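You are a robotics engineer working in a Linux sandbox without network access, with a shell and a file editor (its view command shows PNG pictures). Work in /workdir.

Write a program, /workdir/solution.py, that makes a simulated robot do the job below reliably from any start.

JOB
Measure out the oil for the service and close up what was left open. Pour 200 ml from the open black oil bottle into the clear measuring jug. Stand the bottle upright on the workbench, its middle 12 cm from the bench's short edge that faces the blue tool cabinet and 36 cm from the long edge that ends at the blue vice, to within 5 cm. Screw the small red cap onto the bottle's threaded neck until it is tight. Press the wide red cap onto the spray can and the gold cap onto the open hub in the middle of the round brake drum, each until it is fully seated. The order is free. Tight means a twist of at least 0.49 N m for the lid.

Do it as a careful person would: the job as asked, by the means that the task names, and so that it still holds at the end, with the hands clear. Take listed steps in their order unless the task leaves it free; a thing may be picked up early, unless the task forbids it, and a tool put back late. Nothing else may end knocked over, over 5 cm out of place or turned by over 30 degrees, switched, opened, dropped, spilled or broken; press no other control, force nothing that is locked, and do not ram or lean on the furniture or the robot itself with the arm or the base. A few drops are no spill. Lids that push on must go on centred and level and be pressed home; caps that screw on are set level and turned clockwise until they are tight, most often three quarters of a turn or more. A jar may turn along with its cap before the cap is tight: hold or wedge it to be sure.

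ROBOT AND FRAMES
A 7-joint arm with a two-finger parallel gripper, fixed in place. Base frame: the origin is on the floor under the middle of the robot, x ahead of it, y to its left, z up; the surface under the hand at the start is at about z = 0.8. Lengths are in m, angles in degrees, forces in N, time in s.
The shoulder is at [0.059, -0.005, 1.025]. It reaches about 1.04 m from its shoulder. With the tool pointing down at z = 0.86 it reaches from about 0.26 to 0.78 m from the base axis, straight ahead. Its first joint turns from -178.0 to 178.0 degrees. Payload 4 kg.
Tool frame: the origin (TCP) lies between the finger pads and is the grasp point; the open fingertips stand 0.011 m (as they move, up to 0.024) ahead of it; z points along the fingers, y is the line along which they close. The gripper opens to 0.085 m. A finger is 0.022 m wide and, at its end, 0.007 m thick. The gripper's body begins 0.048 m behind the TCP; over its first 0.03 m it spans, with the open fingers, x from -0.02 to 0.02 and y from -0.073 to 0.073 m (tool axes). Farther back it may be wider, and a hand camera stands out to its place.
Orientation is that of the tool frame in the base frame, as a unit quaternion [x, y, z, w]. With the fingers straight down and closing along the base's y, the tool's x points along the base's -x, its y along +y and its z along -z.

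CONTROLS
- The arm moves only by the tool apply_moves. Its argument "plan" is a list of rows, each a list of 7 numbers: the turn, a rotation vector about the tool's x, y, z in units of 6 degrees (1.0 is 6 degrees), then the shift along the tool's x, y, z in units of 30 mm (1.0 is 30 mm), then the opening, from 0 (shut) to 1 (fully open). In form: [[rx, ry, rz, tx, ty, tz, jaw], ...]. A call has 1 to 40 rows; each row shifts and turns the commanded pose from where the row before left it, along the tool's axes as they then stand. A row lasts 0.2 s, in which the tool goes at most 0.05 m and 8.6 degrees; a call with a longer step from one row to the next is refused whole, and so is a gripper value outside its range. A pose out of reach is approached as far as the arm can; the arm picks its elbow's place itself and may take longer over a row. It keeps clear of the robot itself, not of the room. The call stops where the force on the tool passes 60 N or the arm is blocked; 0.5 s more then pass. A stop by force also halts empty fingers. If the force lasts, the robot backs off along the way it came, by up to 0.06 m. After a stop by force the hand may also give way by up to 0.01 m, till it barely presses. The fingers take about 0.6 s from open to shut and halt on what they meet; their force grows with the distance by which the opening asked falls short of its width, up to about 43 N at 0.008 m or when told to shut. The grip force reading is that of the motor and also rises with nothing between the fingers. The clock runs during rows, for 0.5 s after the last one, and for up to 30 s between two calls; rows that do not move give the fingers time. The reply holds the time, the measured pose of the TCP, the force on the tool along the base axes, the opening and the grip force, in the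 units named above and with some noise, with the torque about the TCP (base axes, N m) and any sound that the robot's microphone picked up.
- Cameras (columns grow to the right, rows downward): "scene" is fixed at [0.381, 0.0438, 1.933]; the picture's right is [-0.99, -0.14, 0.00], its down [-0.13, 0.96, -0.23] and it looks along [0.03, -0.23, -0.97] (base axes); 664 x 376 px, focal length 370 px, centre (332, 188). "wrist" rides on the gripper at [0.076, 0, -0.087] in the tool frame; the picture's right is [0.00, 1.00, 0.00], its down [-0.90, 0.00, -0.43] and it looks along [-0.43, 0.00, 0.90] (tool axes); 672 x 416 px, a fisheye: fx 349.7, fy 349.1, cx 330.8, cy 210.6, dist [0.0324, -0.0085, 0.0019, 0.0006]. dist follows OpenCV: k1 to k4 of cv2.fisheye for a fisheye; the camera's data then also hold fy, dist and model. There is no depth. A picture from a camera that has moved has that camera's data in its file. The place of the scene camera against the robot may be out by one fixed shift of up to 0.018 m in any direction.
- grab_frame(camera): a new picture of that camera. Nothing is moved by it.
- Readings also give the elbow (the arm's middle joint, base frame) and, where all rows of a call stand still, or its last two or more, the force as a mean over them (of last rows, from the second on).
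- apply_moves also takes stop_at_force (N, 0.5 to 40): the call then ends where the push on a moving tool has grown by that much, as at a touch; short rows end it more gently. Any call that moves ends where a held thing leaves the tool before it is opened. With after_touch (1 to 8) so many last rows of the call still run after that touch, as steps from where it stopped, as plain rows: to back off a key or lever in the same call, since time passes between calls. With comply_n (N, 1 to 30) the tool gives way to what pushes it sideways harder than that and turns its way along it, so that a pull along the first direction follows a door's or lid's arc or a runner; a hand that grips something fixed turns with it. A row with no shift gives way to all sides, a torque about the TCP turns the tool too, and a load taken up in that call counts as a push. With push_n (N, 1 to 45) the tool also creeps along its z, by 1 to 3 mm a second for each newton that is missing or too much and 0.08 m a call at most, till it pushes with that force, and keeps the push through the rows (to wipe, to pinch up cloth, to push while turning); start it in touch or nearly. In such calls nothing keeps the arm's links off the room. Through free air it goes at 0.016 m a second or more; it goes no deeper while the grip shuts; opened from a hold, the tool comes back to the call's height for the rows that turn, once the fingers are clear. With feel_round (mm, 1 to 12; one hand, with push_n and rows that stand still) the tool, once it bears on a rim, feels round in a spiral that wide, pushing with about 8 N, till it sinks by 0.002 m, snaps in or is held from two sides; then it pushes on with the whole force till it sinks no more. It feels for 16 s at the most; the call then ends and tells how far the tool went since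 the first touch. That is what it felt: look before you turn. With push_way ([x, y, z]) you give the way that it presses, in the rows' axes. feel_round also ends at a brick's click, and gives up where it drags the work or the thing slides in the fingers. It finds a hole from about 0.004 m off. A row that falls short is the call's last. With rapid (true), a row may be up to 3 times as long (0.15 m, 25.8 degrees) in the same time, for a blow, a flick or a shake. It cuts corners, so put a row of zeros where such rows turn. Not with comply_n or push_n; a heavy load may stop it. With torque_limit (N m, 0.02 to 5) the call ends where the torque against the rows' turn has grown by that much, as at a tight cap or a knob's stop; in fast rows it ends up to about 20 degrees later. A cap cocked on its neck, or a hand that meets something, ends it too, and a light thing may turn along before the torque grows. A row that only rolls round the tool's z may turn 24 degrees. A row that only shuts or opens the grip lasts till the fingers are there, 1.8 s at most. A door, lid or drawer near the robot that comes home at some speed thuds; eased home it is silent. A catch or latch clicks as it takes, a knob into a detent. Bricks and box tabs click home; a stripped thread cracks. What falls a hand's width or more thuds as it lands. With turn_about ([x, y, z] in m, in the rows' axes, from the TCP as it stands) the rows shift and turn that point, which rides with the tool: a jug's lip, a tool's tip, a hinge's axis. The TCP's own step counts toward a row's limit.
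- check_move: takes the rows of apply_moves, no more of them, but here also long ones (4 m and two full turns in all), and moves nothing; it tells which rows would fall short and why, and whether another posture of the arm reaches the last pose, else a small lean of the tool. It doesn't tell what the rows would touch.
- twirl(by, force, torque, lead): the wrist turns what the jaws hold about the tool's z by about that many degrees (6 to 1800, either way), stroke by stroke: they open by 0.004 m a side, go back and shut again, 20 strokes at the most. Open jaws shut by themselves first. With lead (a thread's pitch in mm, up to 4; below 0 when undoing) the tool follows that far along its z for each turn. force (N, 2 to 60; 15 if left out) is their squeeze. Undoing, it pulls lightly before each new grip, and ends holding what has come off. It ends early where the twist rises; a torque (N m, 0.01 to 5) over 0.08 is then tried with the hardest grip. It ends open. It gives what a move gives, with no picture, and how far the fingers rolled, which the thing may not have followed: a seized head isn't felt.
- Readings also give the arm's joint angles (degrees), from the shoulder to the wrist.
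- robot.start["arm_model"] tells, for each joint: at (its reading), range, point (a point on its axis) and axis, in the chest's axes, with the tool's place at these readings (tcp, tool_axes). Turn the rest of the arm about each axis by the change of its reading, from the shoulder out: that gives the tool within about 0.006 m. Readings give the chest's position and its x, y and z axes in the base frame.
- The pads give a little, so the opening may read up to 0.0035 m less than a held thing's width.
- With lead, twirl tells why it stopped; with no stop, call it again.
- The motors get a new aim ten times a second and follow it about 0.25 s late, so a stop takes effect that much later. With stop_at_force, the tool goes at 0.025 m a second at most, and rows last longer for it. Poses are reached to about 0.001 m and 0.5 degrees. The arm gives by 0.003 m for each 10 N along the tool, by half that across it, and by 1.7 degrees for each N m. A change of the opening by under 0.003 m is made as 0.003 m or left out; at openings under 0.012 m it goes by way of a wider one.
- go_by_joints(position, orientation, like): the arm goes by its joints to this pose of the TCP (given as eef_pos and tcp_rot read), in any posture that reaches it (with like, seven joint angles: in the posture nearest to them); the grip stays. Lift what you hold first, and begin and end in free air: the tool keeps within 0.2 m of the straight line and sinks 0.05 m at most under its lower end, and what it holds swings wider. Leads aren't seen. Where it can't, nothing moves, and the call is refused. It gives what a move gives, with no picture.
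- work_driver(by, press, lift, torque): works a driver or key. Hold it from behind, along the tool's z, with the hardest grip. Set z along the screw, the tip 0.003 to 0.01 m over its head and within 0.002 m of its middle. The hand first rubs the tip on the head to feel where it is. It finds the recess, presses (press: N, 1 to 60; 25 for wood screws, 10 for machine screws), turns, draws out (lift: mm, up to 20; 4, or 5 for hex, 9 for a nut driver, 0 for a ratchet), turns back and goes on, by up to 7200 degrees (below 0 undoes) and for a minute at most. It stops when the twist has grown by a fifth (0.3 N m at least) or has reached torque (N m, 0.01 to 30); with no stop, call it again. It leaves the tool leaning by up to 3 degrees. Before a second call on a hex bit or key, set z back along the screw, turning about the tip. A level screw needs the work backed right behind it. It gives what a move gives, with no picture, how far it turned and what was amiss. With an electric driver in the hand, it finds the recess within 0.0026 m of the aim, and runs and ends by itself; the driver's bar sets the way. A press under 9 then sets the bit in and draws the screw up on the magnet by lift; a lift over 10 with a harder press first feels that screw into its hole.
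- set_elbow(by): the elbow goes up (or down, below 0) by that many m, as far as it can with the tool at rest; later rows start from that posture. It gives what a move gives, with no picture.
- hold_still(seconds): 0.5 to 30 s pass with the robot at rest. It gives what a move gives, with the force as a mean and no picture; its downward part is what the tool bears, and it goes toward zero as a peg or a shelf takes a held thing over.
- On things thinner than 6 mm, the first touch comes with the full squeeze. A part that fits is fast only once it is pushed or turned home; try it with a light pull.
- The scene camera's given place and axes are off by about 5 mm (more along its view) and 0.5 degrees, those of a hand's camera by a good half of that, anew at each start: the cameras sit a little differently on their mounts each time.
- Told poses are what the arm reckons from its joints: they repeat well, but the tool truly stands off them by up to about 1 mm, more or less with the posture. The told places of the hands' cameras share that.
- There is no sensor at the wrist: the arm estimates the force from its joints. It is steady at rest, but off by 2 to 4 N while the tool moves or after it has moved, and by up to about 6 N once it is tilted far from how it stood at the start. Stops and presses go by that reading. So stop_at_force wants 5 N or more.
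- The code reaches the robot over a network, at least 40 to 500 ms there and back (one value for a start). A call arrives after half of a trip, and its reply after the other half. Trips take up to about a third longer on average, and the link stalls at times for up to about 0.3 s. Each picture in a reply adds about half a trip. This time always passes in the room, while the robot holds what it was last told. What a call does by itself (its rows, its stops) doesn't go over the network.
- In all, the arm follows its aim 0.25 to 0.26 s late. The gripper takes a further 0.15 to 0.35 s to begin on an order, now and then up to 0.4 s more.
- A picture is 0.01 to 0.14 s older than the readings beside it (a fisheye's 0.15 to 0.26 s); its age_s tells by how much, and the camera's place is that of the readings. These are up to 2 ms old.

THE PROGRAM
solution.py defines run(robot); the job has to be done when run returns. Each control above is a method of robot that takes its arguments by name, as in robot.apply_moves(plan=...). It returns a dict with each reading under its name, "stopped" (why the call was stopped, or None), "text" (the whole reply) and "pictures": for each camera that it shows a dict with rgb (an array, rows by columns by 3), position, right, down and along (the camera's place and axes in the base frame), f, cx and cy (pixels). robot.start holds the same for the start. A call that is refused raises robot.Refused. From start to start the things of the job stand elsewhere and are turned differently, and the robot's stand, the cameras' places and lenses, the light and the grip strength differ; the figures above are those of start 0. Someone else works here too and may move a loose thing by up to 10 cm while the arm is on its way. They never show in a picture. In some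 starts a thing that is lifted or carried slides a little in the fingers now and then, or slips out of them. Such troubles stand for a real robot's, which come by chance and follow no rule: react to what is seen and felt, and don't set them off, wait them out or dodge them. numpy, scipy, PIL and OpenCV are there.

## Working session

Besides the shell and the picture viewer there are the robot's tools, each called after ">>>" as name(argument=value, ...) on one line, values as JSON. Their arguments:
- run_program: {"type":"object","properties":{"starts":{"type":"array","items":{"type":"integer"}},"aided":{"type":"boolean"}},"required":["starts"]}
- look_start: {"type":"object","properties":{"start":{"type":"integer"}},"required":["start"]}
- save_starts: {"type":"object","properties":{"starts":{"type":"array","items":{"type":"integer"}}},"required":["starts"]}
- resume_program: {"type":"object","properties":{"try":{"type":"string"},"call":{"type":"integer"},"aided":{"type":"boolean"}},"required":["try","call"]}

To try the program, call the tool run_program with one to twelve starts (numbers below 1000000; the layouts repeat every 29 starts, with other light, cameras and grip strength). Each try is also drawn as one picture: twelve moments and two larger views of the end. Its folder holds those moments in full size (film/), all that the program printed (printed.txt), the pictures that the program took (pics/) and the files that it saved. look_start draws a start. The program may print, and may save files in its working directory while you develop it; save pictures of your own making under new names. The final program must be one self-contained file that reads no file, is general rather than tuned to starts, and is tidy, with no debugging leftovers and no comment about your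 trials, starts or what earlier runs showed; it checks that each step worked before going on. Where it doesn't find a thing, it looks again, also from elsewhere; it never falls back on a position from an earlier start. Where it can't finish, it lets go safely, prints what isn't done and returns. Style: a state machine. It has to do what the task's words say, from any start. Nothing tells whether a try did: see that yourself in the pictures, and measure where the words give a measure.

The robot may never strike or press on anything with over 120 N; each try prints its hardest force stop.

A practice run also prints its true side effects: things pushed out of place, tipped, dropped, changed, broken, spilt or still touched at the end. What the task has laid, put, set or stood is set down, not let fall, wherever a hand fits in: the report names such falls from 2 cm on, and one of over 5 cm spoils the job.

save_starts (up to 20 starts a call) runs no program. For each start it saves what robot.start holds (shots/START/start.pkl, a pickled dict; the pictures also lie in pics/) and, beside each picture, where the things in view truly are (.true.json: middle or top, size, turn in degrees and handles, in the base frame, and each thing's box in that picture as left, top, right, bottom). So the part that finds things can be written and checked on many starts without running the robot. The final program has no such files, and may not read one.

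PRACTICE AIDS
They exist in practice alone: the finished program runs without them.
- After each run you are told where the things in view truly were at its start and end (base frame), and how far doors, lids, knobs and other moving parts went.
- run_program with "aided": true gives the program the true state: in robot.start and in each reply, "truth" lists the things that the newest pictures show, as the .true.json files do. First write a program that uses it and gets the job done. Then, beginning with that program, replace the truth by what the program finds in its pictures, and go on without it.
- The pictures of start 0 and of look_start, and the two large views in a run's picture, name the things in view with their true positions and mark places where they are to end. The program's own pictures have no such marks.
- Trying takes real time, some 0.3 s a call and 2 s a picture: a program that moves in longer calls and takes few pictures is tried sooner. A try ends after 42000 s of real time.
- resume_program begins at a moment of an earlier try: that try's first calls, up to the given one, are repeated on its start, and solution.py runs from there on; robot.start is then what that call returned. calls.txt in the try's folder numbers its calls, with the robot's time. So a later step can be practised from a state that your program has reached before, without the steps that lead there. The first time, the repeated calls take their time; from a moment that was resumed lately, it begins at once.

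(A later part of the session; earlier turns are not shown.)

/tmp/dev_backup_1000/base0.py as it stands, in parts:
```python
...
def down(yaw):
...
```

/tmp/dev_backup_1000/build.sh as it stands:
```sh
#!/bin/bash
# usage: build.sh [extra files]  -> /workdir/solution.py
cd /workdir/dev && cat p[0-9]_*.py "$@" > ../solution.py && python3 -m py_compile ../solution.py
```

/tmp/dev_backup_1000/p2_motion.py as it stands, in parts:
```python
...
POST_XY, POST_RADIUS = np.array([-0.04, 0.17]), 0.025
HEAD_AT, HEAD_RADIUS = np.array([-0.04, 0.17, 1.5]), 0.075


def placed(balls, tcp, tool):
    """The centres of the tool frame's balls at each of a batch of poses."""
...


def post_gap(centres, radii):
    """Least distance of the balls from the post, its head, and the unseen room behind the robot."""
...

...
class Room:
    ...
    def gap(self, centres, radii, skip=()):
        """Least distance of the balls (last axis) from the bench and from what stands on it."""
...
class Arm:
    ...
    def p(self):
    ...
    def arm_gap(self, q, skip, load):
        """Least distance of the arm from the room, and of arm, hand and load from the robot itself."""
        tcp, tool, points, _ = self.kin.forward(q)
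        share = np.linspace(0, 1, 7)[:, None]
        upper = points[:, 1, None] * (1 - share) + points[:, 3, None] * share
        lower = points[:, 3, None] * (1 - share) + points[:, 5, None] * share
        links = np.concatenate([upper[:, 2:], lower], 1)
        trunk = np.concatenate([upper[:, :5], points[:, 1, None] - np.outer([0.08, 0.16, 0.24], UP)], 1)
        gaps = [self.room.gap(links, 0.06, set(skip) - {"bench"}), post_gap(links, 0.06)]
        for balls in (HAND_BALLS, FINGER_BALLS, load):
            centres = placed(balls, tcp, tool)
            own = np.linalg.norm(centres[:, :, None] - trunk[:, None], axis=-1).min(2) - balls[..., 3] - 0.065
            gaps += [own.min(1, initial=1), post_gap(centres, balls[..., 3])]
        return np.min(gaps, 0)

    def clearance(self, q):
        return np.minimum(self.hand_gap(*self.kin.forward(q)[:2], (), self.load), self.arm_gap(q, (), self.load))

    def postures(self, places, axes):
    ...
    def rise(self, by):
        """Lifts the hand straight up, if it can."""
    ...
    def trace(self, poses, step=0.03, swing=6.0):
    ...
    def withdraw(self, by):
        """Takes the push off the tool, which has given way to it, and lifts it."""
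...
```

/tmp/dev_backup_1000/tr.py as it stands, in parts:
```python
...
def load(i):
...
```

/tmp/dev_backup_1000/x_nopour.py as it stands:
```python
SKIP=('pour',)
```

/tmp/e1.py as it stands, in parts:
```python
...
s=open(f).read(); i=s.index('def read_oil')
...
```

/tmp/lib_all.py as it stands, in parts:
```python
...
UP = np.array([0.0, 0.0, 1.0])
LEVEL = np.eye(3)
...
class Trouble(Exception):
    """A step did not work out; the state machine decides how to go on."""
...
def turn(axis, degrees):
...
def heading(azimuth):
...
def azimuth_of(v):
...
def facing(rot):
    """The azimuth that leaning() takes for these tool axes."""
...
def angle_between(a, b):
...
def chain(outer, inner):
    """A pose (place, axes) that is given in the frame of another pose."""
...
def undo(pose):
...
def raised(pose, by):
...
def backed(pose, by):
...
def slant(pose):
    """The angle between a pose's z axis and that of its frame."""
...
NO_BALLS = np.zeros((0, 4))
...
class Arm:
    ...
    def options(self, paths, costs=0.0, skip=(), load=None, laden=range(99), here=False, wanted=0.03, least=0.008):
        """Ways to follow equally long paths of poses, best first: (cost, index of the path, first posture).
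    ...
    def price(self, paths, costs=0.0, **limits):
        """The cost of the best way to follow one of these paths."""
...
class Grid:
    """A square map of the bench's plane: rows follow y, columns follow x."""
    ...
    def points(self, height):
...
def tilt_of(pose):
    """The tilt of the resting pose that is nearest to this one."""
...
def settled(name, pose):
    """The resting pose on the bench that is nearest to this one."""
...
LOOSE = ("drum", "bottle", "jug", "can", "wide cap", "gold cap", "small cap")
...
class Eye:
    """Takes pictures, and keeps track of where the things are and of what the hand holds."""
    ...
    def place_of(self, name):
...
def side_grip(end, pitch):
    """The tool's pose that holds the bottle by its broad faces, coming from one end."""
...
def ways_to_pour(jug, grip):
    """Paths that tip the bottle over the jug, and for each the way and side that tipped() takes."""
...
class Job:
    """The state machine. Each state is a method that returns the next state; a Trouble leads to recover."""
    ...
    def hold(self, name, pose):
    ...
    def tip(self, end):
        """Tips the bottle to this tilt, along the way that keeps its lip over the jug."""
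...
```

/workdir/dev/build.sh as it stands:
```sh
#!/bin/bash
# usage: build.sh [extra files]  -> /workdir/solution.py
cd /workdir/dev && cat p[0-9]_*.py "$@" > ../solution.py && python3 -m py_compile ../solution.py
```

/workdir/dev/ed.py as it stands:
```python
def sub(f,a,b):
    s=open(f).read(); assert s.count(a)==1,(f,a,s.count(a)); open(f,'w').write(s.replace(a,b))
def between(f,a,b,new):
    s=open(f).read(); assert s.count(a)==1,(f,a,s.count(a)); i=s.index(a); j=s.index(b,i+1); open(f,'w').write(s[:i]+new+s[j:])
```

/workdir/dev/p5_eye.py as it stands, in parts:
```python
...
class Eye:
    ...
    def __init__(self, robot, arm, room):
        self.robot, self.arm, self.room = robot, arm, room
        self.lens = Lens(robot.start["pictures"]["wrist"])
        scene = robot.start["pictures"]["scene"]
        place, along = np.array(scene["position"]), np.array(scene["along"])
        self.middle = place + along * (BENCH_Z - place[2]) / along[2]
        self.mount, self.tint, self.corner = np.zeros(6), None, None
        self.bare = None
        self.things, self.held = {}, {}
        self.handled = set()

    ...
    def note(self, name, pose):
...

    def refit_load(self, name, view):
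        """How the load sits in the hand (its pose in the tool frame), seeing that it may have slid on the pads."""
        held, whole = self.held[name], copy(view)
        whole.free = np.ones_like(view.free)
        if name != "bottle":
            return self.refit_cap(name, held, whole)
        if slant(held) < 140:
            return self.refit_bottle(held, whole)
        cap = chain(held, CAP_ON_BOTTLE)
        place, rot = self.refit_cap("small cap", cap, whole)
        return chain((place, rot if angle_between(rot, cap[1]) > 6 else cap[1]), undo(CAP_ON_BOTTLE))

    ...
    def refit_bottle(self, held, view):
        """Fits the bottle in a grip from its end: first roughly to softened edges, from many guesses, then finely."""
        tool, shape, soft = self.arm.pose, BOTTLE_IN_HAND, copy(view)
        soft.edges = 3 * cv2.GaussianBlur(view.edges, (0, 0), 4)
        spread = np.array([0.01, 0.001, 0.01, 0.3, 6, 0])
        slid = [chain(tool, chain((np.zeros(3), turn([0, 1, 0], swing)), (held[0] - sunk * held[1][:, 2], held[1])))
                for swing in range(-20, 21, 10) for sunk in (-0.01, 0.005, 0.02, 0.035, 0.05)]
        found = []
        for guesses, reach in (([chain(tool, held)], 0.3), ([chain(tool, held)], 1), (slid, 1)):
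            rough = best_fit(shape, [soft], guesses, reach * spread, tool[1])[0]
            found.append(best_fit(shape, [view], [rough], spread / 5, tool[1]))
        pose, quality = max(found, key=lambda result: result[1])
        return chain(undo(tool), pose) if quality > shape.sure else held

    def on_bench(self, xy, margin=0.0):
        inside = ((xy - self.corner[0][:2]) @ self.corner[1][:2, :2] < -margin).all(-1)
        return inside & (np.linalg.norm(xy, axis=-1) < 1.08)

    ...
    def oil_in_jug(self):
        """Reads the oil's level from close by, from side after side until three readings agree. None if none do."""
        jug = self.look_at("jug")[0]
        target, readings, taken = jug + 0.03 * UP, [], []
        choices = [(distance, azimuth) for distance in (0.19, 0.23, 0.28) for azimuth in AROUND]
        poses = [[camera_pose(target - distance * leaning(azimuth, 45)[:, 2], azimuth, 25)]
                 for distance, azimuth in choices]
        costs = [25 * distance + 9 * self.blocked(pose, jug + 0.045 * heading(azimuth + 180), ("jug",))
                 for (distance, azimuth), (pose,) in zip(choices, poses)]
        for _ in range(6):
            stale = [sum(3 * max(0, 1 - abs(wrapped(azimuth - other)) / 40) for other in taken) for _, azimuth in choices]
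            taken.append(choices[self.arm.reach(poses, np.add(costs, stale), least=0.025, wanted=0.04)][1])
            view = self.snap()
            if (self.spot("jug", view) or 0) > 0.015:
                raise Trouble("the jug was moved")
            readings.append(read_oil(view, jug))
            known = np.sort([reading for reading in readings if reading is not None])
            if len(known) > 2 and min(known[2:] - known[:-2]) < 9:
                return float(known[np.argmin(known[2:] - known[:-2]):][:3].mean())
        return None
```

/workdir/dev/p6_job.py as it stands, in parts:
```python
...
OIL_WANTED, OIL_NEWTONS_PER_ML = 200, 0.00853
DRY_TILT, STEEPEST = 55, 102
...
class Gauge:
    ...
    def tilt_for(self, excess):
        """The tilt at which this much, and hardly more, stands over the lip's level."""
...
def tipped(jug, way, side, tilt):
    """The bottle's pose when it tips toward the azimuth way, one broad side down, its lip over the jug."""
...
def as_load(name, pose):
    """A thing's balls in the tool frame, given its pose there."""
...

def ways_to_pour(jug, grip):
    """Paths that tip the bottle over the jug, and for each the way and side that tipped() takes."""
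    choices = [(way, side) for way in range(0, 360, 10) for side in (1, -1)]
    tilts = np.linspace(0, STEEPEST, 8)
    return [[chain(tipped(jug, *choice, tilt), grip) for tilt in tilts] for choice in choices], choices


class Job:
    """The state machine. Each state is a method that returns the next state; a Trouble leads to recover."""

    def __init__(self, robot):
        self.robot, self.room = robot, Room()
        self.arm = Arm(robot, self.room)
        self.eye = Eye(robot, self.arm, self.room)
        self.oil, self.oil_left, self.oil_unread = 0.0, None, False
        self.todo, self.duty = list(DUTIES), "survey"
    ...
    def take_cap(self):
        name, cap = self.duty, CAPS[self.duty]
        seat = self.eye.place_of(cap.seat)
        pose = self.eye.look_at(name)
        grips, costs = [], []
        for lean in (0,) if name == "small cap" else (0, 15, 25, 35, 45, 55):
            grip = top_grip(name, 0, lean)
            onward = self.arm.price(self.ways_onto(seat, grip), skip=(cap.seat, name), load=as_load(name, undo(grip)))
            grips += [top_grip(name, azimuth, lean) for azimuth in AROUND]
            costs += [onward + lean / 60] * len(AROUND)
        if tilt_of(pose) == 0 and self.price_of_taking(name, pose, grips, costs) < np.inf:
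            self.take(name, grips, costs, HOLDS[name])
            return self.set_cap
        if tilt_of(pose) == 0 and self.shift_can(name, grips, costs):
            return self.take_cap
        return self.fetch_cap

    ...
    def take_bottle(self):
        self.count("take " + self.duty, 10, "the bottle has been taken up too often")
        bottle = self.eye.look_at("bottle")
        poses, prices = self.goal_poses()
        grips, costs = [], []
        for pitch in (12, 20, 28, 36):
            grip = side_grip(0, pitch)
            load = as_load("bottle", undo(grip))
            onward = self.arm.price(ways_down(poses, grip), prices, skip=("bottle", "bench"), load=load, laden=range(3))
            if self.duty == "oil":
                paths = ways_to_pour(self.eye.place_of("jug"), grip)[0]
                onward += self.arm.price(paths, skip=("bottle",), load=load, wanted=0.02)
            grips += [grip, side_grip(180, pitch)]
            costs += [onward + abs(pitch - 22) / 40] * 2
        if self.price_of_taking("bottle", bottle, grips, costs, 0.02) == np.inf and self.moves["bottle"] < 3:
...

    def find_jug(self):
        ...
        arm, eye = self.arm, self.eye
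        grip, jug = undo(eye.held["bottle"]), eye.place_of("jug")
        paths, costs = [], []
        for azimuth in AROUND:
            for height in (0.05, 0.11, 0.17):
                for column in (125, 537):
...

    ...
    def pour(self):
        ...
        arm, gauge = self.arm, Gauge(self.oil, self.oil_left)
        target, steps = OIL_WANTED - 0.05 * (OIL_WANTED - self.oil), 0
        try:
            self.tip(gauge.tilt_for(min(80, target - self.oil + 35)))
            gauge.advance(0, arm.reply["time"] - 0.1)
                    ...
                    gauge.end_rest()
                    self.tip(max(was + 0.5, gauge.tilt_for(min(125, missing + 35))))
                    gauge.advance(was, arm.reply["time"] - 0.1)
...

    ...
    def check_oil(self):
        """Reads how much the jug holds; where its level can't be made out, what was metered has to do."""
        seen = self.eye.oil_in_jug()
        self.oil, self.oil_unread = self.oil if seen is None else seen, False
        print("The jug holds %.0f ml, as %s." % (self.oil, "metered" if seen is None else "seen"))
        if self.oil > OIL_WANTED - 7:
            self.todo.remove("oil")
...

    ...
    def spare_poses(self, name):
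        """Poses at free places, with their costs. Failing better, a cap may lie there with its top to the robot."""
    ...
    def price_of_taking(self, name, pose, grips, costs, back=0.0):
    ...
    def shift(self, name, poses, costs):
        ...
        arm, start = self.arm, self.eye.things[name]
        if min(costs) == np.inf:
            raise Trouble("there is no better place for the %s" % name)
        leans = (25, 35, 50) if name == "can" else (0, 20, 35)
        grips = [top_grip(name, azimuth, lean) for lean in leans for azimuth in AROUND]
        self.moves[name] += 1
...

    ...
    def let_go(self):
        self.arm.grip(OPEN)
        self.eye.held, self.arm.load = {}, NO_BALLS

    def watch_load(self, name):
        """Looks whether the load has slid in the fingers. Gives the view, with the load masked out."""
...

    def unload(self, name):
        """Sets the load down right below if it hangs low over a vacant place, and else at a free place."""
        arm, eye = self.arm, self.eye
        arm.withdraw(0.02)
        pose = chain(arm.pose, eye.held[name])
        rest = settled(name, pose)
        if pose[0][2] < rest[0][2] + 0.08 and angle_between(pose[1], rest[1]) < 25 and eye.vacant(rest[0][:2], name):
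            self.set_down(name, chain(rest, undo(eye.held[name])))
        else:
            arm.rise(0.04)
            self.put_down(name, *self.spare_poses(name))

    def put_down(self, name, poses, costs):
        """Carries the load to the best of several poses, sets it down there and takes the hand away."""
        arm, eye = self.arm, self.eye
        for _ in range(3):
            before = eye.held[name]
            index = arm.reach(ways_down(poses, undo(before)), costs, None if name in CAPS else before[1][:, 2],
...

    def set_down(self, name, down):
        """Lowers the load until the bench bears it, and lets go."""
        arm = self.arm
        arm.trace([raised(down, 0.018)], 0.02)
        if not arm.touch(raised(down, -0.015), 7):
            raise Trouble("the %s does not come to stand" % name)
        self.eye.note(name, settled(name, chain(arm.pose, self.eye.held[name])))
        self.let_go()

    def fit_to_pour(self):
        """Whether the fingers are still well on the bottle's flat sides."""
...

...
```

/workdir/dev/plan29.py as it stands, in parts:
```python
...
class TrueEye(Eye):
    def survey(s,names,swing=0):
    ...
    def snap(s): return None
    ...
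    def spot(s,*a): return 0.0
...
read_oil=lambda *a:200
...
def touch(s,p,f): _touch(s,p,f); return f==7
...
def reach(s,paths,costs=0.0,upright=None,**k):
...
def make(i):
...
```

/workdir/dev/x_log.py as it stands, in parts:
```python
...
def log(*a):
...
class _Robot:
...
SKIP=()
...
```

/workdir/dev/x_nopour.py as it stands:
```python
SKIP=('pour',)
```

```bash
cd /workdir/dev; python3 - <<'E'
from ed import *
# shoulder moment
sub('p2_motion.py','''HEAD_AT, HEAD_RADIUS = np.array([-0.04, 0.17, 1.5]), 0.075
''','''HEAD_AT, HEAD_RADIUS = np.array([-0.04, 0.17, 1.5]), 0.075
# The arm's kilograms, lumped at elbow, wrist and TCP; those of a load's balls by radius cubed; the kg m that it bears.
ARM_MASSES, LOAD_DENSITY, SHOULDER_BEARS = np.array([1.83, 2.2, 1.2]), 2100, 3.6
''')
sub('p2_motion.py','''        """Least distance of the arm from the room, and of arm, hand and load from the robot itself."""
''','''        """Least distance of the arm from the room, of arm, hand and load from the robot itself, and from sagging."""
''')
sub('p2_motion.py','''            gaps += [own.min(1, initial=1), post_gap(centres, balls[..., 3])]
        return np.min(gaps, 0)
''','''            gaps += [own.min(1, initial=1), post_gap(centres, balls[..., 3])]
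        masses = np.concatenate([ARM_MASSES, LOAD_DENSITY * load[:, 3] ** 3])
        levers = np.concatenate([points[:, [3, 5]], tcp[:, None], placed(load, tcp, tool)], 1) - points[:, 1, None]
        gaps.append((SHOULDER_BEARS - np.linalg.norm(masses @ levers[..., :2], axis=1)) / masses.sum())
        return np.min(gaps, 0)
''')
# oil reading
between('p5_eye.py','''            view = self.snap()
            if (self.spot("jug", view) or 0) > 0.015:''','''            known = np.sort''','''            readings.append(read_oil(self.snap(), jug))
''')
# dangling bottle
sub('p5_eye.py','''        if slant(held) < 140:
            return self.refit_bottle(held, whole)
''','''        if self.dangles():
            neck = backed(self.arm.pose, 0.028)[0]
            return chain(undo(self.arm.pose), (neck - 0.195 * UP, turn(UP, facing(self.arm.rot))))
        if slant(held) < 140:
            return self.refit_bottle(held, whole)
''')
sub('p5_eye.py','''    def refit_load(self, name, view):
''','''    def dangles(self):
        """Whether the bottle has slid out of a grip from its end, and is caught by the neck, out of the camera's sight."""
        return "bottle" in self.held and slant(self.held["bottle"]) < 140 and self.arm.width < 0.046

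    def refit_load(self, name, view):
''')
between('p6_job.py','    def unload(self, name):','    def put_down(','''    def unload(self, name):
        """Sets the load down right below if it hangs low over a vacant place, and else at a free place."""
        arm, eye = self.arm, self.eye
        self.watch_load(name)
        if not eye.dangles():
            arm.withdraw(0.02)
        pose = chain(arm.pose, eye.held[name])
        rest = settled(name, pose)
        balls = as_load(name, rest)
        vacant = eye.on_bench(rest[0][:2], 0.035) and self.room.gap(balls[:, :3], balls[:, 3], ("bench",)) > 0
        if vacant and pose[0][2] < rest[0][2] + 0.08 and angle_between(pose[1], rest[1]) < 25:
            self.set_down(name, chain(rest, undo(eye.held[name])))
        else:
            arm.rise(0.04)
            self.put_down(name, *self.spare_poses(name))

''')
between('p6_job.py','    def set_down(self, name, down):','    def fit_to_pour(','''    def set_down(self, name, down):
        """Lowers the load until the bench bears it, and lets go."""
        arm, doubt = self.arm, 0.045 if self.eye.dangles() else 0.015
        arm.trace([raised(down, np.clip(arm.p[2] - down[0][2], 0.018, 0.05))], 0.02)
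        if not arm.touch(raised(down, -doubt), 7) or arm.p[2] > down[0][2] + doubt:
            raise Trouble("the %s does not come to stand" % name)
        self.eye.note(name, settled(name, chain(arm.pose, self.eye.held[name])))
        self.let_go()

''')
sub('p6_job.py','''        if tilt_of(pose) == 0 and self.price_of_taking(name, pose, grips, costs) < np.inf:
''','''        if min(costs) == np.inf:
            raise Trouble("the hand can't get at the %s" % cap.seat)
        if tilt_of(pose) == 0 and self.price_of_taking(name, pose, grips, costs) < np.inf:
''')
sub('p6_job.py','target, steps = OIL_WANTED - 0.05 * (OIL_WANTED - self.oil), 0','target, steps = OIL_WANTED - 4, 0')
sub('p6_job.py','gauge.tilt_for(min(80, target - self.oil + 35))','gauge.tilt_for(min(80, target - self.oil + 30))')
sub('p6_job.py','gauge.tilt_for(min(125, missing + 35))','gauge.tilt_for(min(125, missing + 30))')
sub('p6_job.py','''        seen = self.eye.oil_in_jug()
        self.oil''','''        seen = self.eye.oil_in_jug() or self.eye.oil_in_jug()
        self.oil''')
sub('p6_job.py','self.oil > OIL_WANTED - 7','self.oil > OIL_WANTED - 8')
E
grep -n "def gap" -A14 p2_motion.py | head -20; export OMP_NUM_THREADS=1; (python3 plan29.py $(seq 0 14) > /tmp/pa.txt 2>&1 &  python3 plan29.py $(seq 15 28) > /tmp/pb.txt 2>&1; wait); cat /tmp/pa.txt /tmp/pb.txt | grep -v "jug holds" | cut -c1-330 | tr '\n' ' ' | sed 's/s \([0-9]* \)/s\n\1/g' | head -70
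```

```text
111:    def gap(self, centres, radii, skip=()):
112-        """Least distance of the balls (last axis) from the bench and from what stands on it."""
113-        xy, z = centres[..., :2], centres[..., 2]
114-        walls = [(grid.read(distance, xy), height) for grid, distance, height in self.layers]
115-        for name, posts in self.things.items():
116-            for a, b, radius, height in posts if name not in skip else ():
117-                along = np.clip((xy - a) @ (b - a) / max((b - a) @ (b - a), 1e-9), 0, 1)
118-                walls.append((np.linalg.norm(xy - a - along[..., None] * (b - a), axis=-1) - radius, height))
119-        least = z - (0 if "bench" in skip else BENCH_Z)
120-        for aside, height in walls:
121-            above = z - BENCH_Z - height
122-            outside = np.hypot(np.maximum(aside, 0), np.maximum(above, 0))
123-            least = np.minimum(least, outside + np.minimum(np.maximum(aside, above), 0))
124-        return (least - radii).min(-1, initial=1)
125-
take 72/0.3/0|set_c 21/0.3/0|wedge 45/0.4/0| 18s
1 take 606/0.2/15|set_c 59/0.1/15|take 159/0.2/25|set_c 48/0.2/25|take_bottle: there is no better place for the bottle take_bottle: there is no better place for the bottle take_bottle: there is no better place for the bottle take_bottle: there is no better place for the bottle take_bottle: there is no better place for the bottle take_cap: the hand can't get at the bottle take_cap: the hand can't get at the bottle take_cap: the hand can't get at the bottle take_cap: the hand can't get at the bottle take_cap: the hand can't get at the bottle take 7/1.0/54|put_d 265/0.2/54|Not done: the oil is not measured out Not done: the small cap is not tight on the bottle  17s take 69/0.5/0|set_c 17/0.6/0|wedge 65/0.4/0| 13s take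 69/0.3/0|set_c 17/0.3/0|wedge 65/0.4/0| 14s take 69/0.3/0|set_c 12/0.3/0|wedge 33/1.5/0| 17s take 69/0.3/0|set_c 12/0.3/0|wedge 33/1.5/0| 15s take 79/0.5/0|set_c 14/0.5/0|wedge 53/0.3/0| 15s take 79/0.5/0|set_c 13/0.5/0|wedge 66/0.3/0| 20s take 66/0.5/0|set_c 24/1.0/0|wedge 59/0.4/0| 13s take 78/0.2/0|set_c 19/0.3/0|wedge 65/0.4/0| 18s take 65/0.3/0|set_c 18/0.3/0|wedge 52/0.4/0| 17s take 82/0.2/0|set_c 9/0.2/0|wedge 46/0.3/0| 19s take 79/0.5/0|set_c 20/0.6/0|wedge 73/0.3/0| 14s take 79/0.5/0|set_c 20/0.5/0|wedge 63/0.3/0| 14s take 72/0.5/0|set_c 14/0.5/0|wedge 51/0.3/0| 18s take 88/0.3/0|set_c 20/0.4/0|wedge 76/0.5/0| 15s take 66/0.3/0|set_c 24/0.7/0|wedge 59/0.4/0| 12s take 67/0.3/0|set_c 22/0.7/0|wedge 54/0.6/0| 11s take 79/0.5/0|set_c 12/0.5/0|wedge 46/0.5/0| 14s take 79/0.5/0|set_c 13/0.5/0|wedge 55/0.3/0| 14s take 66/0.3/0|set_c 24/0.7/0|wedge 59/0.4/0| 12s take 69/0.3/0|set_c 17/0.3/0|wedge 42/1.5/0| 15s take 70/0.3/0|set_c 18/0.3/0|wedge 73/0.3/0| 18s take 70/0.5/0|set_c 22/0.6/0|wedge 74/0.4/0| 19s take 70/0.3/0|set_c 18/0.4/0|wedge 42/1.5/0| 14s take 69/0.3/0|set_c 24/0.4/0|wedge 71/0.3/0| 18s take 78/0.2/0|set_c 9/0.2/0|wedge 46/0.3/0| 17s take 79/0.3/0|set_c 18/0.3/0|wedge 63/0.5/0| 14s take 70/0.1/0|set_c 18/0.4/0|wedge 73/0.3/0| 14s 
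```

```bash
cd /workdir/dev; cat /tmp/pa.txt /tmp/pb.txt | grep -E "^[0-9]+ " | sed -E 's/^([0-9]+) .*(take [^|]*\|find_[^|]*\|aim [^|]*).*/\1 \2/' | cut -c1-90; cat > t51.py <<'E'
import plan29
from plan29 import *
for i in map(int,sys.argv[1:]):
  j=plan29.make(i); j.eye.survey(LOOSE); T=j.eye.T
  print(i,{n:(p[0][:2].round(2).tolist(),round(np.linalg.norm(p[0][:2]),2)) for n,p in j.eye.things.items()},'head',T['head'].round(2))
  for pitch in (0,6,12,20,28,36,44):
    grip=side_grip(0,pitch); load=as_load('bottle',undo(grip)); paths,ch=ways_to_pour(j.eye.place_of('jug'),grip)
    out=[]
    for lim in (3.6,3.7,9):
        plan29.SHOULDER_BEARS=lim; plan29.__dict__['SHOULDER_BEARS']=lim
        o=j.arm.options(paths,skip=('bottle',),load=load,wanted=0.02); out.append((len(o),sorted({ch[x[1]] for x in o})))
    print(pitch,out)
E
python3 t51.py 1 | cut -c1-400
```

```text
0 take 41/0.3/54|find_ 322/0.1/54|aim 84/0.8/97
1 take 606/0.2/15|set_c 59/0.1/15|take 159/0.2/25|set_c 48/0.2/25|take_bottle: there is no
2 take 23/1.5/62|find_ 235/0.2/62|aim 134/0.3/96
3 take 7/1.4/54|find_ 369/0.2/54|aim 86/0.4/97
4 take 6/0.8/54|find_ 241/0.4/54|aim 64/0.8/97
5 take 5/1.6/54|find_ 226/0.5/54|aim 58/0.6/97
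6 take 31/1.0/54|find_ 227/0.2/54|aim 91/0.6/97
7 take 36/0.6/62|find_ 180/0.1/62|aim 84/0.2/96
8 take 16/0.7/54|find_ 225/0.3/54|aim 51/0.4/97
9 take 32/0.4/62|find_ 257/0.1/62|aim 88/0.2/96
10 take 16/0.7/54|find_ 375/0.2/54|aim 61/0.8/97
11 take 31/0.5/62|find_ 91/0.1/62|aim 44/0.2/96
12 take 31/0.5/62|find_ 215/0.2/62|aim 122/0.2/96
13 take 35/0.5/62|find_ 227/0.1/62|aim 112/0.3/96
14 take 37/0.5/70|find_ 186/0.2/70|aim 104/0.2/94
15 take 31/0.1/62|find_ 299/0.1/62|aim 52/0.2/96
16 take 35/0.4/70|find_ 118/0.3/70|aim 45/0.2/94
17 take 24/0.8/62|find_ 286/0.2/62|aim 19/0.4/96
18 take 38/1.2/70|find_ 139/0.2/70|aim 77/0.2/94
19 take 27/1.4/62|find_ 206/0.3/62|aim 23/0.3/96
20 take 12/0.8/70|find_ 112/0.4/70|aim 100/0.5/94
21 take 22/0.6/62|find_ 237/0.1/62|aim 114/0.3/96
22 take 31/0.4/70|find_ 146/0.3/70|aim 77/0.2/94
23 take 7/1.1/70|find_ 96/0.6/70|aim 91/0.3/94
24 take 8/0.7/70|find_ 153/0.4/70|aim 64/0.2/94
25 take 28/0.4/70|find_ 229/0.2/70|aim 116/0.2/94
26 take 5/2.0/54|find_ 180/0.5/54|aim 45/0.5/97
27 take 28/0.4/62|find_ 260/0.1/62|aim 122/0.5/96
28 take 30/0.5/70|find_ 142/0.2/70|aim 73/0.2/94
1 {'vice': ([0.2, -0.3], np.float64(0.36)), 'drum': ([0.2, -0.69], np.float64(0.72)), 'bottle': ([0.73, -0.28], np.float64(0.78)), 'jug': ([0.71, -0.5], np.float64(0.87)), 'can': ([0.56, -0.49], np.float64(0.74)), 'wide cap': ([0.46, -0.73], np.float64(0.86)), 'gold cap': ([0.19, -0.53], np.float64(0.56)), 'small cap': ([0.31, -0.43], np.float64(0.53))} head [ 0.42 -0.49]
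0 [(0, []), (0, []), (21, [(80, -1), (90, -1), (190, 1), (200, 1), (210, 1)])]
6 [(0, []), (0, []), (19, [(90, -1), (190, 1), (200, 1), (210, 1)])]
12 [(0, []), (0, []), (8, [(200, 1), (210, 1)])]
20 [(0, []), (0, []), (5, [(200, 1)])]
28 [(0, []), (0, []), (3, [(200, 1)])]
36 [(0, []), (0, []), (3, [(80, -1)])]
44 [(0, []), (4, [(60, -1)]), (8, [(60, -1), (70, -1)])]
```

```bash
cd /workdir/dev; cat > t51.py <<'E'
import plan29
from plan29 import *
for i in map(int,sys.argv[1:]):
  j=plan29.make(i); j.eye.survey(LOOSE); T=j.eye.T; jug=j.eye.place_of('jug')
  j.eye.note('wide cap',(j.eye.place_of('can')+0.13*UP,LEVEL))
  for pitch in (12,20,28,36,44):
    grip=side_grip(0,pitch); load=as_load('bottle',undo(grip)); out=[]; t=time.time()
    for near,up in ((0,0),(0.02,0),(0,0.04),(0.02,0.04),(0,0.07)):
        paths,ch=ways_to_pour(jug-near*heading(azimuth_of(jug))+up*UP,grip)
        o=j.arm.options(paths,skip=('bottle',),load=load,wanted=0.02); out.append((len(o),round(float(o[0][0]),1) if o else None,sorted({ch[x[1]] for x in o})[:4]))
    print(pitch,out,round(time.time()-t,1))
E
OMP_NUM_THREADS=1 python3 t51.py 1 17 | cut -c1-400
```

```text
12 [(0, None, []), (0, None, []), (22, 0.4, [(220, 1), (230, 1), (240, 1), (250, 1)]), (51, 0.4, [(210, 1), (220, 1), (230, 1), (240, 1)]), (83, 0.4, [(40, -1), (50, -1), (60, -1), (220, 1)])] 0.6
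20 [(0, None, []), (0, None, []), (33, 0.5, [(220, 1), (230, 1), (240, 1), (250, 1)]), (58, 0.5, [(210, 1), (220, 1), (230, 1), (240, 1)]), (101, 0.4, [(40, -1), (50, -1), (60, -1), (220, 1)])] 0.6
28 [(0, None, []), (0, None, []), (59, 0.5, [(40, -1), (60, -1), (220, 1), (230, 1)]), (62, 0.5, [(220, 1), (230, 1), (240, 1), (250, 1)]), (88, 0.4, [(40, -1), (50, -1), (60, -1), (220, 1)])] 0.6
36 [(0, None, []), (0, None, []), (49, 0.6, [(40, -1), (50, -1), (60, -1), (230, 1)]), (46, 0.5, [(220, 1), (230, 1), (240, 1), (250, 1)]), (38, 0.3, [(40, -1), (50, -1), (60, -1), (220, 1)])] 0.5
44 [(0, None, []), (0, None, []), (10, 0.7, [(40, -1), (50, -1), (230, 1), (240, 1)]), (14, 0.9, [(50, -1), (60, -1), (220, 1), (230, 1)]), (12, 0.5, [(40, -1), (50, -1), (230, 1), (240, 1)])] 0.5
12 [(23, 0.4, [(220, 1), (230, 1), (240, 1), (250, 1)]), (38, 0.4, [(210, 1), (220, 1), (230, 1), (240, 1)]), (48, 0.4, [(220, 1), (230, 1), (240, 1), (250, 1)]), (64, 0.4, [(210, 1), (220, 1), (230, 1), (240, 1)]), (70, 0.4, [(50, -1), (60, -1), (220, 1), (230, 1)])] 0.7
20 [(21, 0.5, [(220, 1), (230, 1), (240, 1)]), (35, 0.4, [(210, 1), (220, 1), (230, 1), (240, 1)]), (59, 0.4, [(220, 1), (230, 1), (240, 1), (250, 1)]), (70, 0.4, [(210, 1), (220, 1), (230, 1), (240, 1)]), (78, 0.4, [(50, -1), (60, -1), (220, 1), (230, 1)])] 0.7
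28 [(19, 0.6, [(220, 1), (230, 1)]), (36, 0.5, [(220, 1), (230, 1), (240, 1)]), (49, 0.5, [(220, 1), (230, 1), (240, 1), (250, 1)]), (60, 0.5, [(220, 1), (230, 1), (240, 1), (250, 1)]), (60, 0.4, [(50, -1), (60, -1), (220, 1), (230, 1)])] 0.7
36 [(0, None, []), (12, 0.5, [(220, 1), (230, 1)]), (20, 0.5, [(220, 1), (230, 1), (240, 1), (250, 1)]), (36, 0.4, [(220, 1), (230, 1), (240, 1), (250, 1)]), (29, 0.4, [(50, -1), (220, 1), (230, 1), (240, 1)])] 0.6
44 [(0, None, []), (1, 1.0, [(220, 1)]), (2, 1.6, [(50, -1)]), (5, 0.8, [(220, 1), (230, 1)]), (4, 0.8, [(50, -1), (230, 1)])] 0.5
```

```bash
cd /workdir/dev; python3 - <<'E'
from ed import *
between('p6_job.py','def ways_to_pour(jug, grip):','class Job:','''def ways_to_pour(jug, grip):
    """Paths that tip the bottle over the jug, their costs, and for each the first arguments of tipped()."""
    choices = [(jug + lift * UP, way, side) for lift in (0, 0.035, 0.07) for way in range(0, 360, 10) for side in (1, -1)]
    tilts = np.linspace(0, STEEPEST, 8)
    return ([[chain(tipped(*choice, tilt), grip) for tilt in tilts] for choice in choices],
            [50 * (place - jug)[2] for place, _, _ in choices], choices)


''')
sub('p6_job.py','''                paths = ways_to_pour(self.eye.place_of("jug"), grip)[0]
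                onward += self.arm.price(paths, skip=("bottle",), load=load, wanted=0.02)
''','''                pours = ways_to_pour(self.eye.place_of("jug"), grip)[:2]
                onward += self.arm.price(*pours, skip=("bottle",), load=load, wanted=0.02)
''')
sub('p6_job.py','''        grip, jug = undo(eye.held["bottle"]), eye.place_of("jug")
        paths, choices = ways_to_pour(jug, grip)
        self.spout = (jug, *choices[arm.reach(paths, upright=grip[1][2], wanted=0.02)])
''','''        grip = undo(eye.held["bottle"])
        paths, costs, choices = ways_to_pour(eye.place_of("jug"), grip)
        self.spout = choices[arm.reach(paths, costs, grip[1][2], wanted=0.02)]
''')
E
OMP_NUM_THREADS=1 python3 plan29.py 1 17 19 | cut -c1-400; ./build.sh x_log.py x_nopour.py; sed -n 1,200p exp15.py
```

```text
1 take 606/0.2/15|set_c 59/0.1/15|take 159/0.2/25|set_c 48/0.2/25|take 7/1.0/54|find_ 311/0.3/54|aim 60/0.8/97|put_d 265/0.5/54|oil_i 46/0.4/50|oil_i 46/0.1/50|oil_i 46/0.0/50|The jug holds 200 ml, as seen.
take 67/0.3/0|set_c 22/0.7/0|wedge 54/0.6/0| 13s
17 take 877/0.2/15|set_c 25/0.2/15|take 136/0.2/25|set_c 37/0.1/25|take 24/0.8/62|find_ 286/0.2/62|aim 108/0.4/96|put_d 236/0.4/62|oil_i 49/0.4/50|oil_i 49/0.1/50|oil_i 49/0.0/50|The jug holds 200 ml, as seen.
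take 67/0.3/0|set_c 22/0.7/0|wedge 54/0.6/0| 13s
19 take 887/0.1/15|set_c 20/0.2/15|take 316/0.2/15|set_c 43/0.1/15|take 27/1.4/62|find_ 206/0.3/62|aim 231/0.3/96|put_d 150/0.2/62|oil_i 84/0.5/50|oil_i 84/0.4/50|oil_i 84/0.1/50|The jug holds 200 ml, as seen.
take 79/0.5/0|set_c 13/0.5/0|wedge 55/0.3/0| 17s
def run(robot):
    job=_JOB[0]=Job(_Robot(robot)); arm,eye=job.arm,job.eye; job.survey()
    st=int(os.getcwd().split('start')[-1]); rng=np.random.default_rng(st)
    for k,name in enumerate(('small cap','gold cap','wide cap')):
        try:
            tilt=(90,150)[(st+k)%2]; job.duty=name
            eye.look_at(name)
            leans=(0,15,25,35,45) if tilt==90 else (-45,-35)
            grips=[tip_grip(name,0,az,l,HOLDS[name].width) for l in leans for az in AROUND]
            if job.price_of_taking(name,eye.things[name],grips,0.0)==np.inf:
                gs=[top_grip(name,az,l) for l in (0,15,25,35,45) for az in AROUND]
                job.take(name,gs,0.0,HOLDS[name]); job.put_down(name,*job.spare_poses(name)); eye.look_at(name)
            job.take(name,grips,0.0,HOLDS[name]); grip=undo(eye.held[name])
            poses=[]; costs=[]
            for place in eye.free_places():
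                for yaw in AROUND:
                    for h in (0.004,0.02,0.04,0.06):
                        for sg in (1,-1):
                            R=turn(UP,yaw)@turn(grip[1][:,1],sg*tilt); half=SHAPES[name].height/2
                            poses.append((at(place,SHAPES[name].radius+h)-half*R[:,2],R)); costs.append(100*h+rng.uniform(0,1))
            paths=[[raised(chain(p,grip),0.08),chain(p,grip),raised(chain(p,grip),0.15)] for p in poses]
            i=arm.reach(paths,costs,skip=('bench',),laden=range(1)); arm.trace([paths[i][1]],0.02); job.let_go(); arm.trace([backed(arm.pose,0.04),paths[i][2]])
            log('LAID',name,tilt,'axis',poses[i][1][:,2].round(2),'at',poses[i][0].round(3))
            mid=poses[i][0]+poses[i][1][:,2]*half; eye.note(name,(at(mid,0),LEVEL)); eye.face(name,0.4,70)
            t=_TRUTH[0].get(name); log('TRUE',t)
            if t: eye.note(name,(at(t['centre'],0),LEVEL))
            for d,steep,aside in ((0.33,70,0),(0.22,60,0),(0.22,50,90),(0.22,50,-90),(0.22,60,180),(0.2,90,0)):
                eye.face(name,d,steep,aside); log('VIEW',_N[0],name)
        except Trouble as e:
            log('FAILED',name,e); job.recover()
    eye.survey([])
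```

```bash
cd /workdir/dev; cat > mkresume.py <<'E'
# usage: mkresume.py run vNN 'python lines run with job/arm/eye before the state machine goes on; sets state'
import sys,pickle,base64,numpy as np
run,n,code=sys.argv[1:4]; st=int(run.split('start')[1])
d=pickle.load(open(f'/workdir/runs/{run}/v{int(n):02d}.pkl','rb')); s=pickle.load(open(f'/workdir/shots/{st%29}/start.pkl','rb'))
pic=dict(d['pic']); pic['rgb']=np.zeros(pic['rgb'].shape[:2]+(0,),np.uint8)
scene={k:v for k,v in s['pictures']['scene'].items() if k!='rgb'}
blob={k:d[k] for k in('mount','tint','things','held','corner')}; blob['start']={k:s[k] for k in('arm_model','chest axes','chest position')}; blob['start']['pictures']={'wrist':pic,'scene':scene}
open('x_resume.py','w').write('''
import base64
_B=pickle.loads(base64.b64decode(%r))
def run(robot):
    rb=_Robot(robot); now=robot.start; rb.start={**now,**_B['start']}
    if 'arm_model' in now: rb.start.update({k:now[k] for k in('arm_model','chest axes','chest position')})
    job=_JOB[0]=Job(rb); arm,eye=job.arm,job.eye; eye.mount,eye.tint,eye.corner=_B['mount'],_B['tint'],_B['corner']
    for n,p in _B['things'].items(): eye.note(n,p)
    for n,p in _B['held'].items(): job.hold(n,p)
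    g=Grid(0.6*heading(azimuth_of(eye.middle)),0.6,0.003); eye.bare=g,np.ones((g.size,g.size))
    if 'pour' in SKIP:
        def pour(self): self.tip(0); self.oil,self.oil_unread=200.,True; return self.stand_bottle
        Job.pour=pour; Eye.oil_in_jug=lambda s:200.
    L=dict(globals(),job=job,arm=arm,eye=eye); exec(%r,L)
    real=job.survey
    def first(): job.survey=real; return L['state']
    job.survey=first
    try: job.run()
    finally: log('end: calls',job.robot.n,'todo',job.todo,'failures',dict(job.failures))
'''%(base64.b64encode(pickle.dumps(blob)),code))
E
python3 mkresume.py 039_start21 9 "arm.jaw=0; job.duty='oil'; job.todo=['oil','bottle']; state=job.recover" && ./build.sh x_log.py x_nopour.py x_resume.py
```

```text
(no output)
```

>>> resume_program(try="039_start21", call=33, aided=true)

```text
start 21: the program ran to its end; ended at 267 s after 98 calls; force stops 0; side effects: none; picture: runs/040_start21/film.png
truly, at the start (base frame, m): motor oil bottle middle [0.516, -0.007, 0.911], turned 135.0 degrees; measuring jug middle [0.712, -0.056, 0.872], turned 16.0 degrees; workbench top top [0.693, -0.156, 0.8], turned 135.0 degrees; penetrating oil can middle [0.648, -0.327, 0.881], turned -137.0 degrees; brake drum middle [0.621, -0.544, 0.834], turned -53.0 degrees; spark plug middle [0.502, -0.262, 0.843], turned 149.0 degrees; lid middle [0.382, -0.297, 0.811], turned 135.0 degrees; mower cylinder head middle [0.502, -0.262, 0.818], turned 149.0 degrees; vice jaw middle [0.169, -0.24, 0.87], slid to -0.0 (shut 0.0, open 0.08); grease cap middle [0.368, -0.453, 0.815], turned 135.0 degrees; vice screw bar middle [0.117, -0.187, 0.846], turned to -0.0 degrees (shut 0.0, open 200.0)
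truly, at the end (base frame, m): motor oil bottle middle [0.427, -0.138, 0.911], turned 89.0 degrees; measuring jug middle [0.712, -0.056, 0.872], turned 16.0 degrees; workbench top top [0.693, -0.156, 0.8], turned 135.0 degrees; penetrating oil can middle [0.648, -0.327, 0.881], turned -137.0 degrees; brake drum middle [0.621, -0.544, 0.834], turned -53.0 degrees; spark plug middle [0.502, -0.262, 0.843], turned 149.0 degrees; mower cylinder head middle [0.502, -0.262, 0.818], turned 149.0 degrees; lid middle [0.382, -0.297, 0.811], turned 135.0 degrees; vice jaw middle [0.169, -0.24, 0.87], slid to -0.0 (shut 0.0, open 0.08); vice screw bar middle [0.117, -0.187, 0.846], turned to -0.0 degrees (shut 0.0, open 200.0)
truly, parts that move: vice jaw slides from 0 (shut) to 80 (open) mm: -0 at the start, -0 to -0 on the way, -0 at the end; vice screw bar turns from 0 (shut) to 200 (open) degrees: -0 at the start, -0 to -0 on the way, -0 at the end
recover: the bottle does not come to stand
The jug holds 200 ml, as seen.
```

```bash
cd /workdir; cut -c1-220 runs/040_start21/log.txt | head -40
```

```text
  76.5 #0 recover oil (real 86)
  79.2   v01 refit bottle same 0.0 w 0.0493 err [-37.5  32.4 -51.5] tilt 3 model 0.5
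  79.2    #4 apply_moves {} [0.4972, 0.0088, 0.9985] F [-1.6, 0.6, -2.2] w 0.0365 stopped in row 2: the held thing left the tool; the commanded pose is now the measured one
  84.5    #7 apply_moves {'stop_at_force': 7} [0.4965, 0.0091, 0.9984] F [-3.5, 0.1, 0.4] w 0.0365 stopped in row 3: the force on the tool changed by as much as was asked; the commanded pose now lies on the row's line, a
  85.9 TROUBLE the bottle does not come to stand
  85.9 #7 recover oil (real 102)
  88.7   v02 refit bottle [-74.   -0.2 -18.8] 179.9 w 0.0365 err [ -2.6  -0.4 -15.1] tilt 2 model 0.0
  90.3    #12 apply_moves {'stop_at_force': 7} [0.4977, 0.0106, 0.9983] F [-1.4, 0.7, -2.2] w 0.0365 stopped in row 3: the force on the tool changed by as much as was asked; the commanded pose now lies on the row's line,
  93.2      set_down ['bottle'] ->  w 0.0853 0.0 z 0.9989 lean 61
  97.6 #16 survey oil (real 118)
 133.1   v08 survey {'drum': [0.621, -0.544], 'bottle': [0.473, 0.029], 'jug': [0.698, -0.059], 'can': [0.649, -0.328], 'wide cap': [0.701, -0.404], 'gold cap': [0.368, -0.453], 'small cap': [0.382, -0.298]} missed []
 133.1 #37 choose survey (real 168)
 133.1 #37 check_bottle bottle (real 168)
 147.1   v09 spot bottle moved 1.1 q [1.05 1.05 1.05 1.05 1.04] tilt 0 err [ 1.3 -0.8] true tilt 0
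 147.1 #42 take_bottle bottle (real 186)
 150.7   v10 spot bottle moved 0.2 q [1.04 1.04 1.05 1.05 0.32] tilt 0 err [ 1.4 -0.9] true tilt 0
 163.1   v11 spot bottle moved 0.5 q [1.22 1.22 1.22 0.17 0.15] tilt 0 err [ 1.1 -0.5] true tilt 0
 177.3      take ['bottle', 0.02] -> 7 w 0.056 27.1 z 0.9749 lean 54
 177.3 #54 stand_bottle bottle (real 227)
 177.3 #54 put_down bottle (real 227)
 181.4   v12 refit bottle [ 0.6  0.8 -0.1] 0.8 w 0.056 err [-0.1  1.2 -0.8] tilt 0 model 0.7
 184.0    #59 apply_moves {'stop_at_force': 7} [0.4284, -0.1159, 0.9263] F [-1.0, 0.7, -6.6] w 0.056 stopped in row 12: the force on the tool changed by as much as was asked; the commanded pose now lies on the row's line
 188.8      set_down ['bottle'] ->  w 0.0853 0.1 z 0.9265 lean 53
 191.7 #61 choose bottle (real 246)
 191.7 #61 check_bottle bottle (real 246)
 196.1   v13 spot bottle moved 1.6 q [0.98 0.99 0.99 0.23 0.99] tilt 0 err [ 0.6 -0.9] true tilt 0
 196.1 #64 choose bottle (real 250)
 196.1 #64 take_bottle oil (real 250)
 199.7   v14 spot bottle moved 0.1 q [1.   1.   1.   0.26 1.  ] tilt 0 err [ 0.6 -0.7] true tilt 0
 209.8   v15 spot bottle moved 0.7 q [1.11 1.11 1.11 1.11 0.24] tilt 0 err [-0.1 -0.8] true tilt 0
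 224.1      take ['bottle', 0.02] -> 5 w 0.056 27.4 z 0.9746 lean 62
 224.1 #75 find_jug oil (real 275)
 227.4   v16 refit bottle [ 0.4  0.7 -0.5] 0.7 w 0.056 err [ 0.4  1.1 -1.1] tilt 0 model 0.8
 227.4   v16 spot jug moved 0.7 q [0.43 0.42 0.23 0.1  0.15] tilt 0 err [1.4 0.5] true tilt 0
 227.4 #78 aim oil (real 280)
 234.9   v17 refit bottle [-0.1 -0.1  0.1] 0.4 w 0.056 err [-1.1  0.7 -0.9] tilt 1 model 0.6
 240.2   v18 refit bottle [0.6 0.3 0. ] 0.8 w 0.056 err [-1.4  0.6 -2.2] tilt 55 model 54.9
 240.2   v18 spot jug moved 1.2 q [0.45 0.45 0.14 0.07 0.06] tilt 0 err [ 1.1 -0.7] true tilt 0
 244.3 #86 stand_bottle oil (real 302)
 244.3 #86 put_down oil (real 302)
```

```bash
cd /workdir/dev; python3 - <<'E'
from ed import *
between('p5_eye.py','    def dangles(self):','    def refit_load(','')
between('p5_eye.py','        if self.dangles():','        if slant(held) < 140:','')
sub('p5_eye.py','''        pose, quality = max(found, key=lambda result: result[1])
        return chain(undo(tool), pose) if quality > shape.sure else held
''','''        pose, quality = max(found, key=lambda result: result[1])
        self.dangles = quality <= shape.sure and self.arm.width < 0.052
        if self.dangles:
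            pose = backed(tool, 0.028)[0] - 0.195 * UP, turn(UP, facing(tool[1]))
        return chain(undo(tool), pose) if quality > shape.sure or self.dangles else held
''')
sub('p5_eye.py','''        """Fits the bottle in a grip from its end: first roughly to softened edges, from many guesses, then finely."""
''','''        """Fits the bottle in a grip from its end: first roughly to softened edges, from many guesses, then finely.

        Where it doesn't show and the jaws have closed in, it has slid down and dangles by its neck.
        """
''')
sub('p5_eye.py','''        self.things, self.held = {}, {}
''','''        self.things, self.held, self.dangles = {}, {}, False
''')
sub('p6_job.py','self.eye.held, self.arm.load = {}, NO_BALLS','self.eye.held, self.eye.dangles, self.arm.load = {}, False, NO_BALLS')
sub('p6_job.py','if not eye.dangles():','if not eye.dangles:')
sub('p6_job.py','self.eye.dangles() else','self.eye.dangles else')
sub('p6_job.py','np.clip(arm.p[2] - down[0][2], 0.018, 0.05)','min(arm.p[2] - down[0][2], 0.05)')
E
cd ../runs; for r in 027_start21 029_start23 034_start119 034_start5 035_start8 036_start23 036_start5 036_start8 038_start27; do echo == $r; grep -A14 -m1 "left the tool" $r/log.txt | grep -E "left the tool|MOVED|spot (gold|wide)" | head -4 | sed -e 's/q \[[^]]*\]//' -e 's/stopped.*//' | cut -c1-170; done
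```

```text
== 027_start21
 135.0    #66 go_by_joints {} [0.6998, -0.4039, 0.8831] F [-0.8, 0.7, -2.8] w 0.0553 
 136.4 TROUBLE the arm was 
== 029_start23
 142.2    #76 apply_moves {} [0.8319, 0.2587, 0.8841] F [0.8, -0.3, -1.2] w 0.0564 
 144.1 TROUBLE a move fell short: 
== 034_start119
  98.5    #51 apply_moves {} [0.3184, -0.4449, 0.8763] F [-1.1, 1.7, 0.1] w 0.0232 
 100.0 FAILED gold cap a move fell short: 
 112.0   v11 spot wide cap moved 1.6  tilt 0 err [ 0.2 -0.6] true tilt 0
 120.8   v12 spot wide cap moved 1.2  tilt 0 err [1.1 0.2] true tilt 0
== 034_start5
  87.0    #51 go_by_joints {} [0.5096, -0.1166, 0.9274] F [-1.4, -6.0, -2.5] w 0.0 
  94.6 FAILED gold cap the arm was 
 106.6   v11 spot wide cap moved 0.4  tilt 0 err [-1.  -0.6] true tilt 0
 114.0   v12 spot wide cap moved 0.9  tilt 0 err [-1.2  0.3] true tilt 0
== 035_start8
  55.0    #34 apply_moves {} [0.5313, 0.1883, 0.8856] F [1.7, 1.5, -2.0] w 0.034 
  56.5 TROUBLE a move fell short: 
  96.5   v15 spot wide cap moved 0.9  tilt 0 err [ 0.7 -0.4] true tilt 0
 100.3   v16 spot wide cap moved 0.8  tilt 0 err [ 0.1 -0.9] true tilt 0
== 036_start23
  55.8    #28 apply_moves {} [0.6301, -0.0109, 0.8851] F [0.0, 1.3, -0.6] w 0.0363 
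  57.2 TROUBLE a move fell short: 
  97.2   v15 spot wide cap moved 0.6  tilt 0 err [-0.4 -0.8] true tilt 0
 102.4   v16 spot wide cap moved 0.1  tilt 0 err [-0.4 -0.9] true tilt 0
== 036_start5
  96.0    #53 go_by_joints {} [0.7096, 0.2064, 0.9266] F [-1.8, -0.2, -6.7] w 0.0559 
  97.9 TROUBLE the arm was 
== 036_start8
  91.0    #58 go_by_joints {} [0.6644, 0.4881, 0.9653] F [-0.5, 0.4, -0.7] w 0.0564 heard: thud|
  93.2 TROUBLE the arm was 
== 038_start27
  60.8    #30 go_by_joints {} [0.5071, -0.5048, 0.9332] F [-1.9, -0.3, 1.4] w 0.0008 
  62.9 TROUBLE the arm was 
 106.7   v15 spot wide cap moved 0.8  tilt 0 err [-0.3 -1.4] true tilt 0
 111.4   v16 spot wide cap moved 0.6  tilt 0 err [-0.7 -0.9] true tilt 0
```

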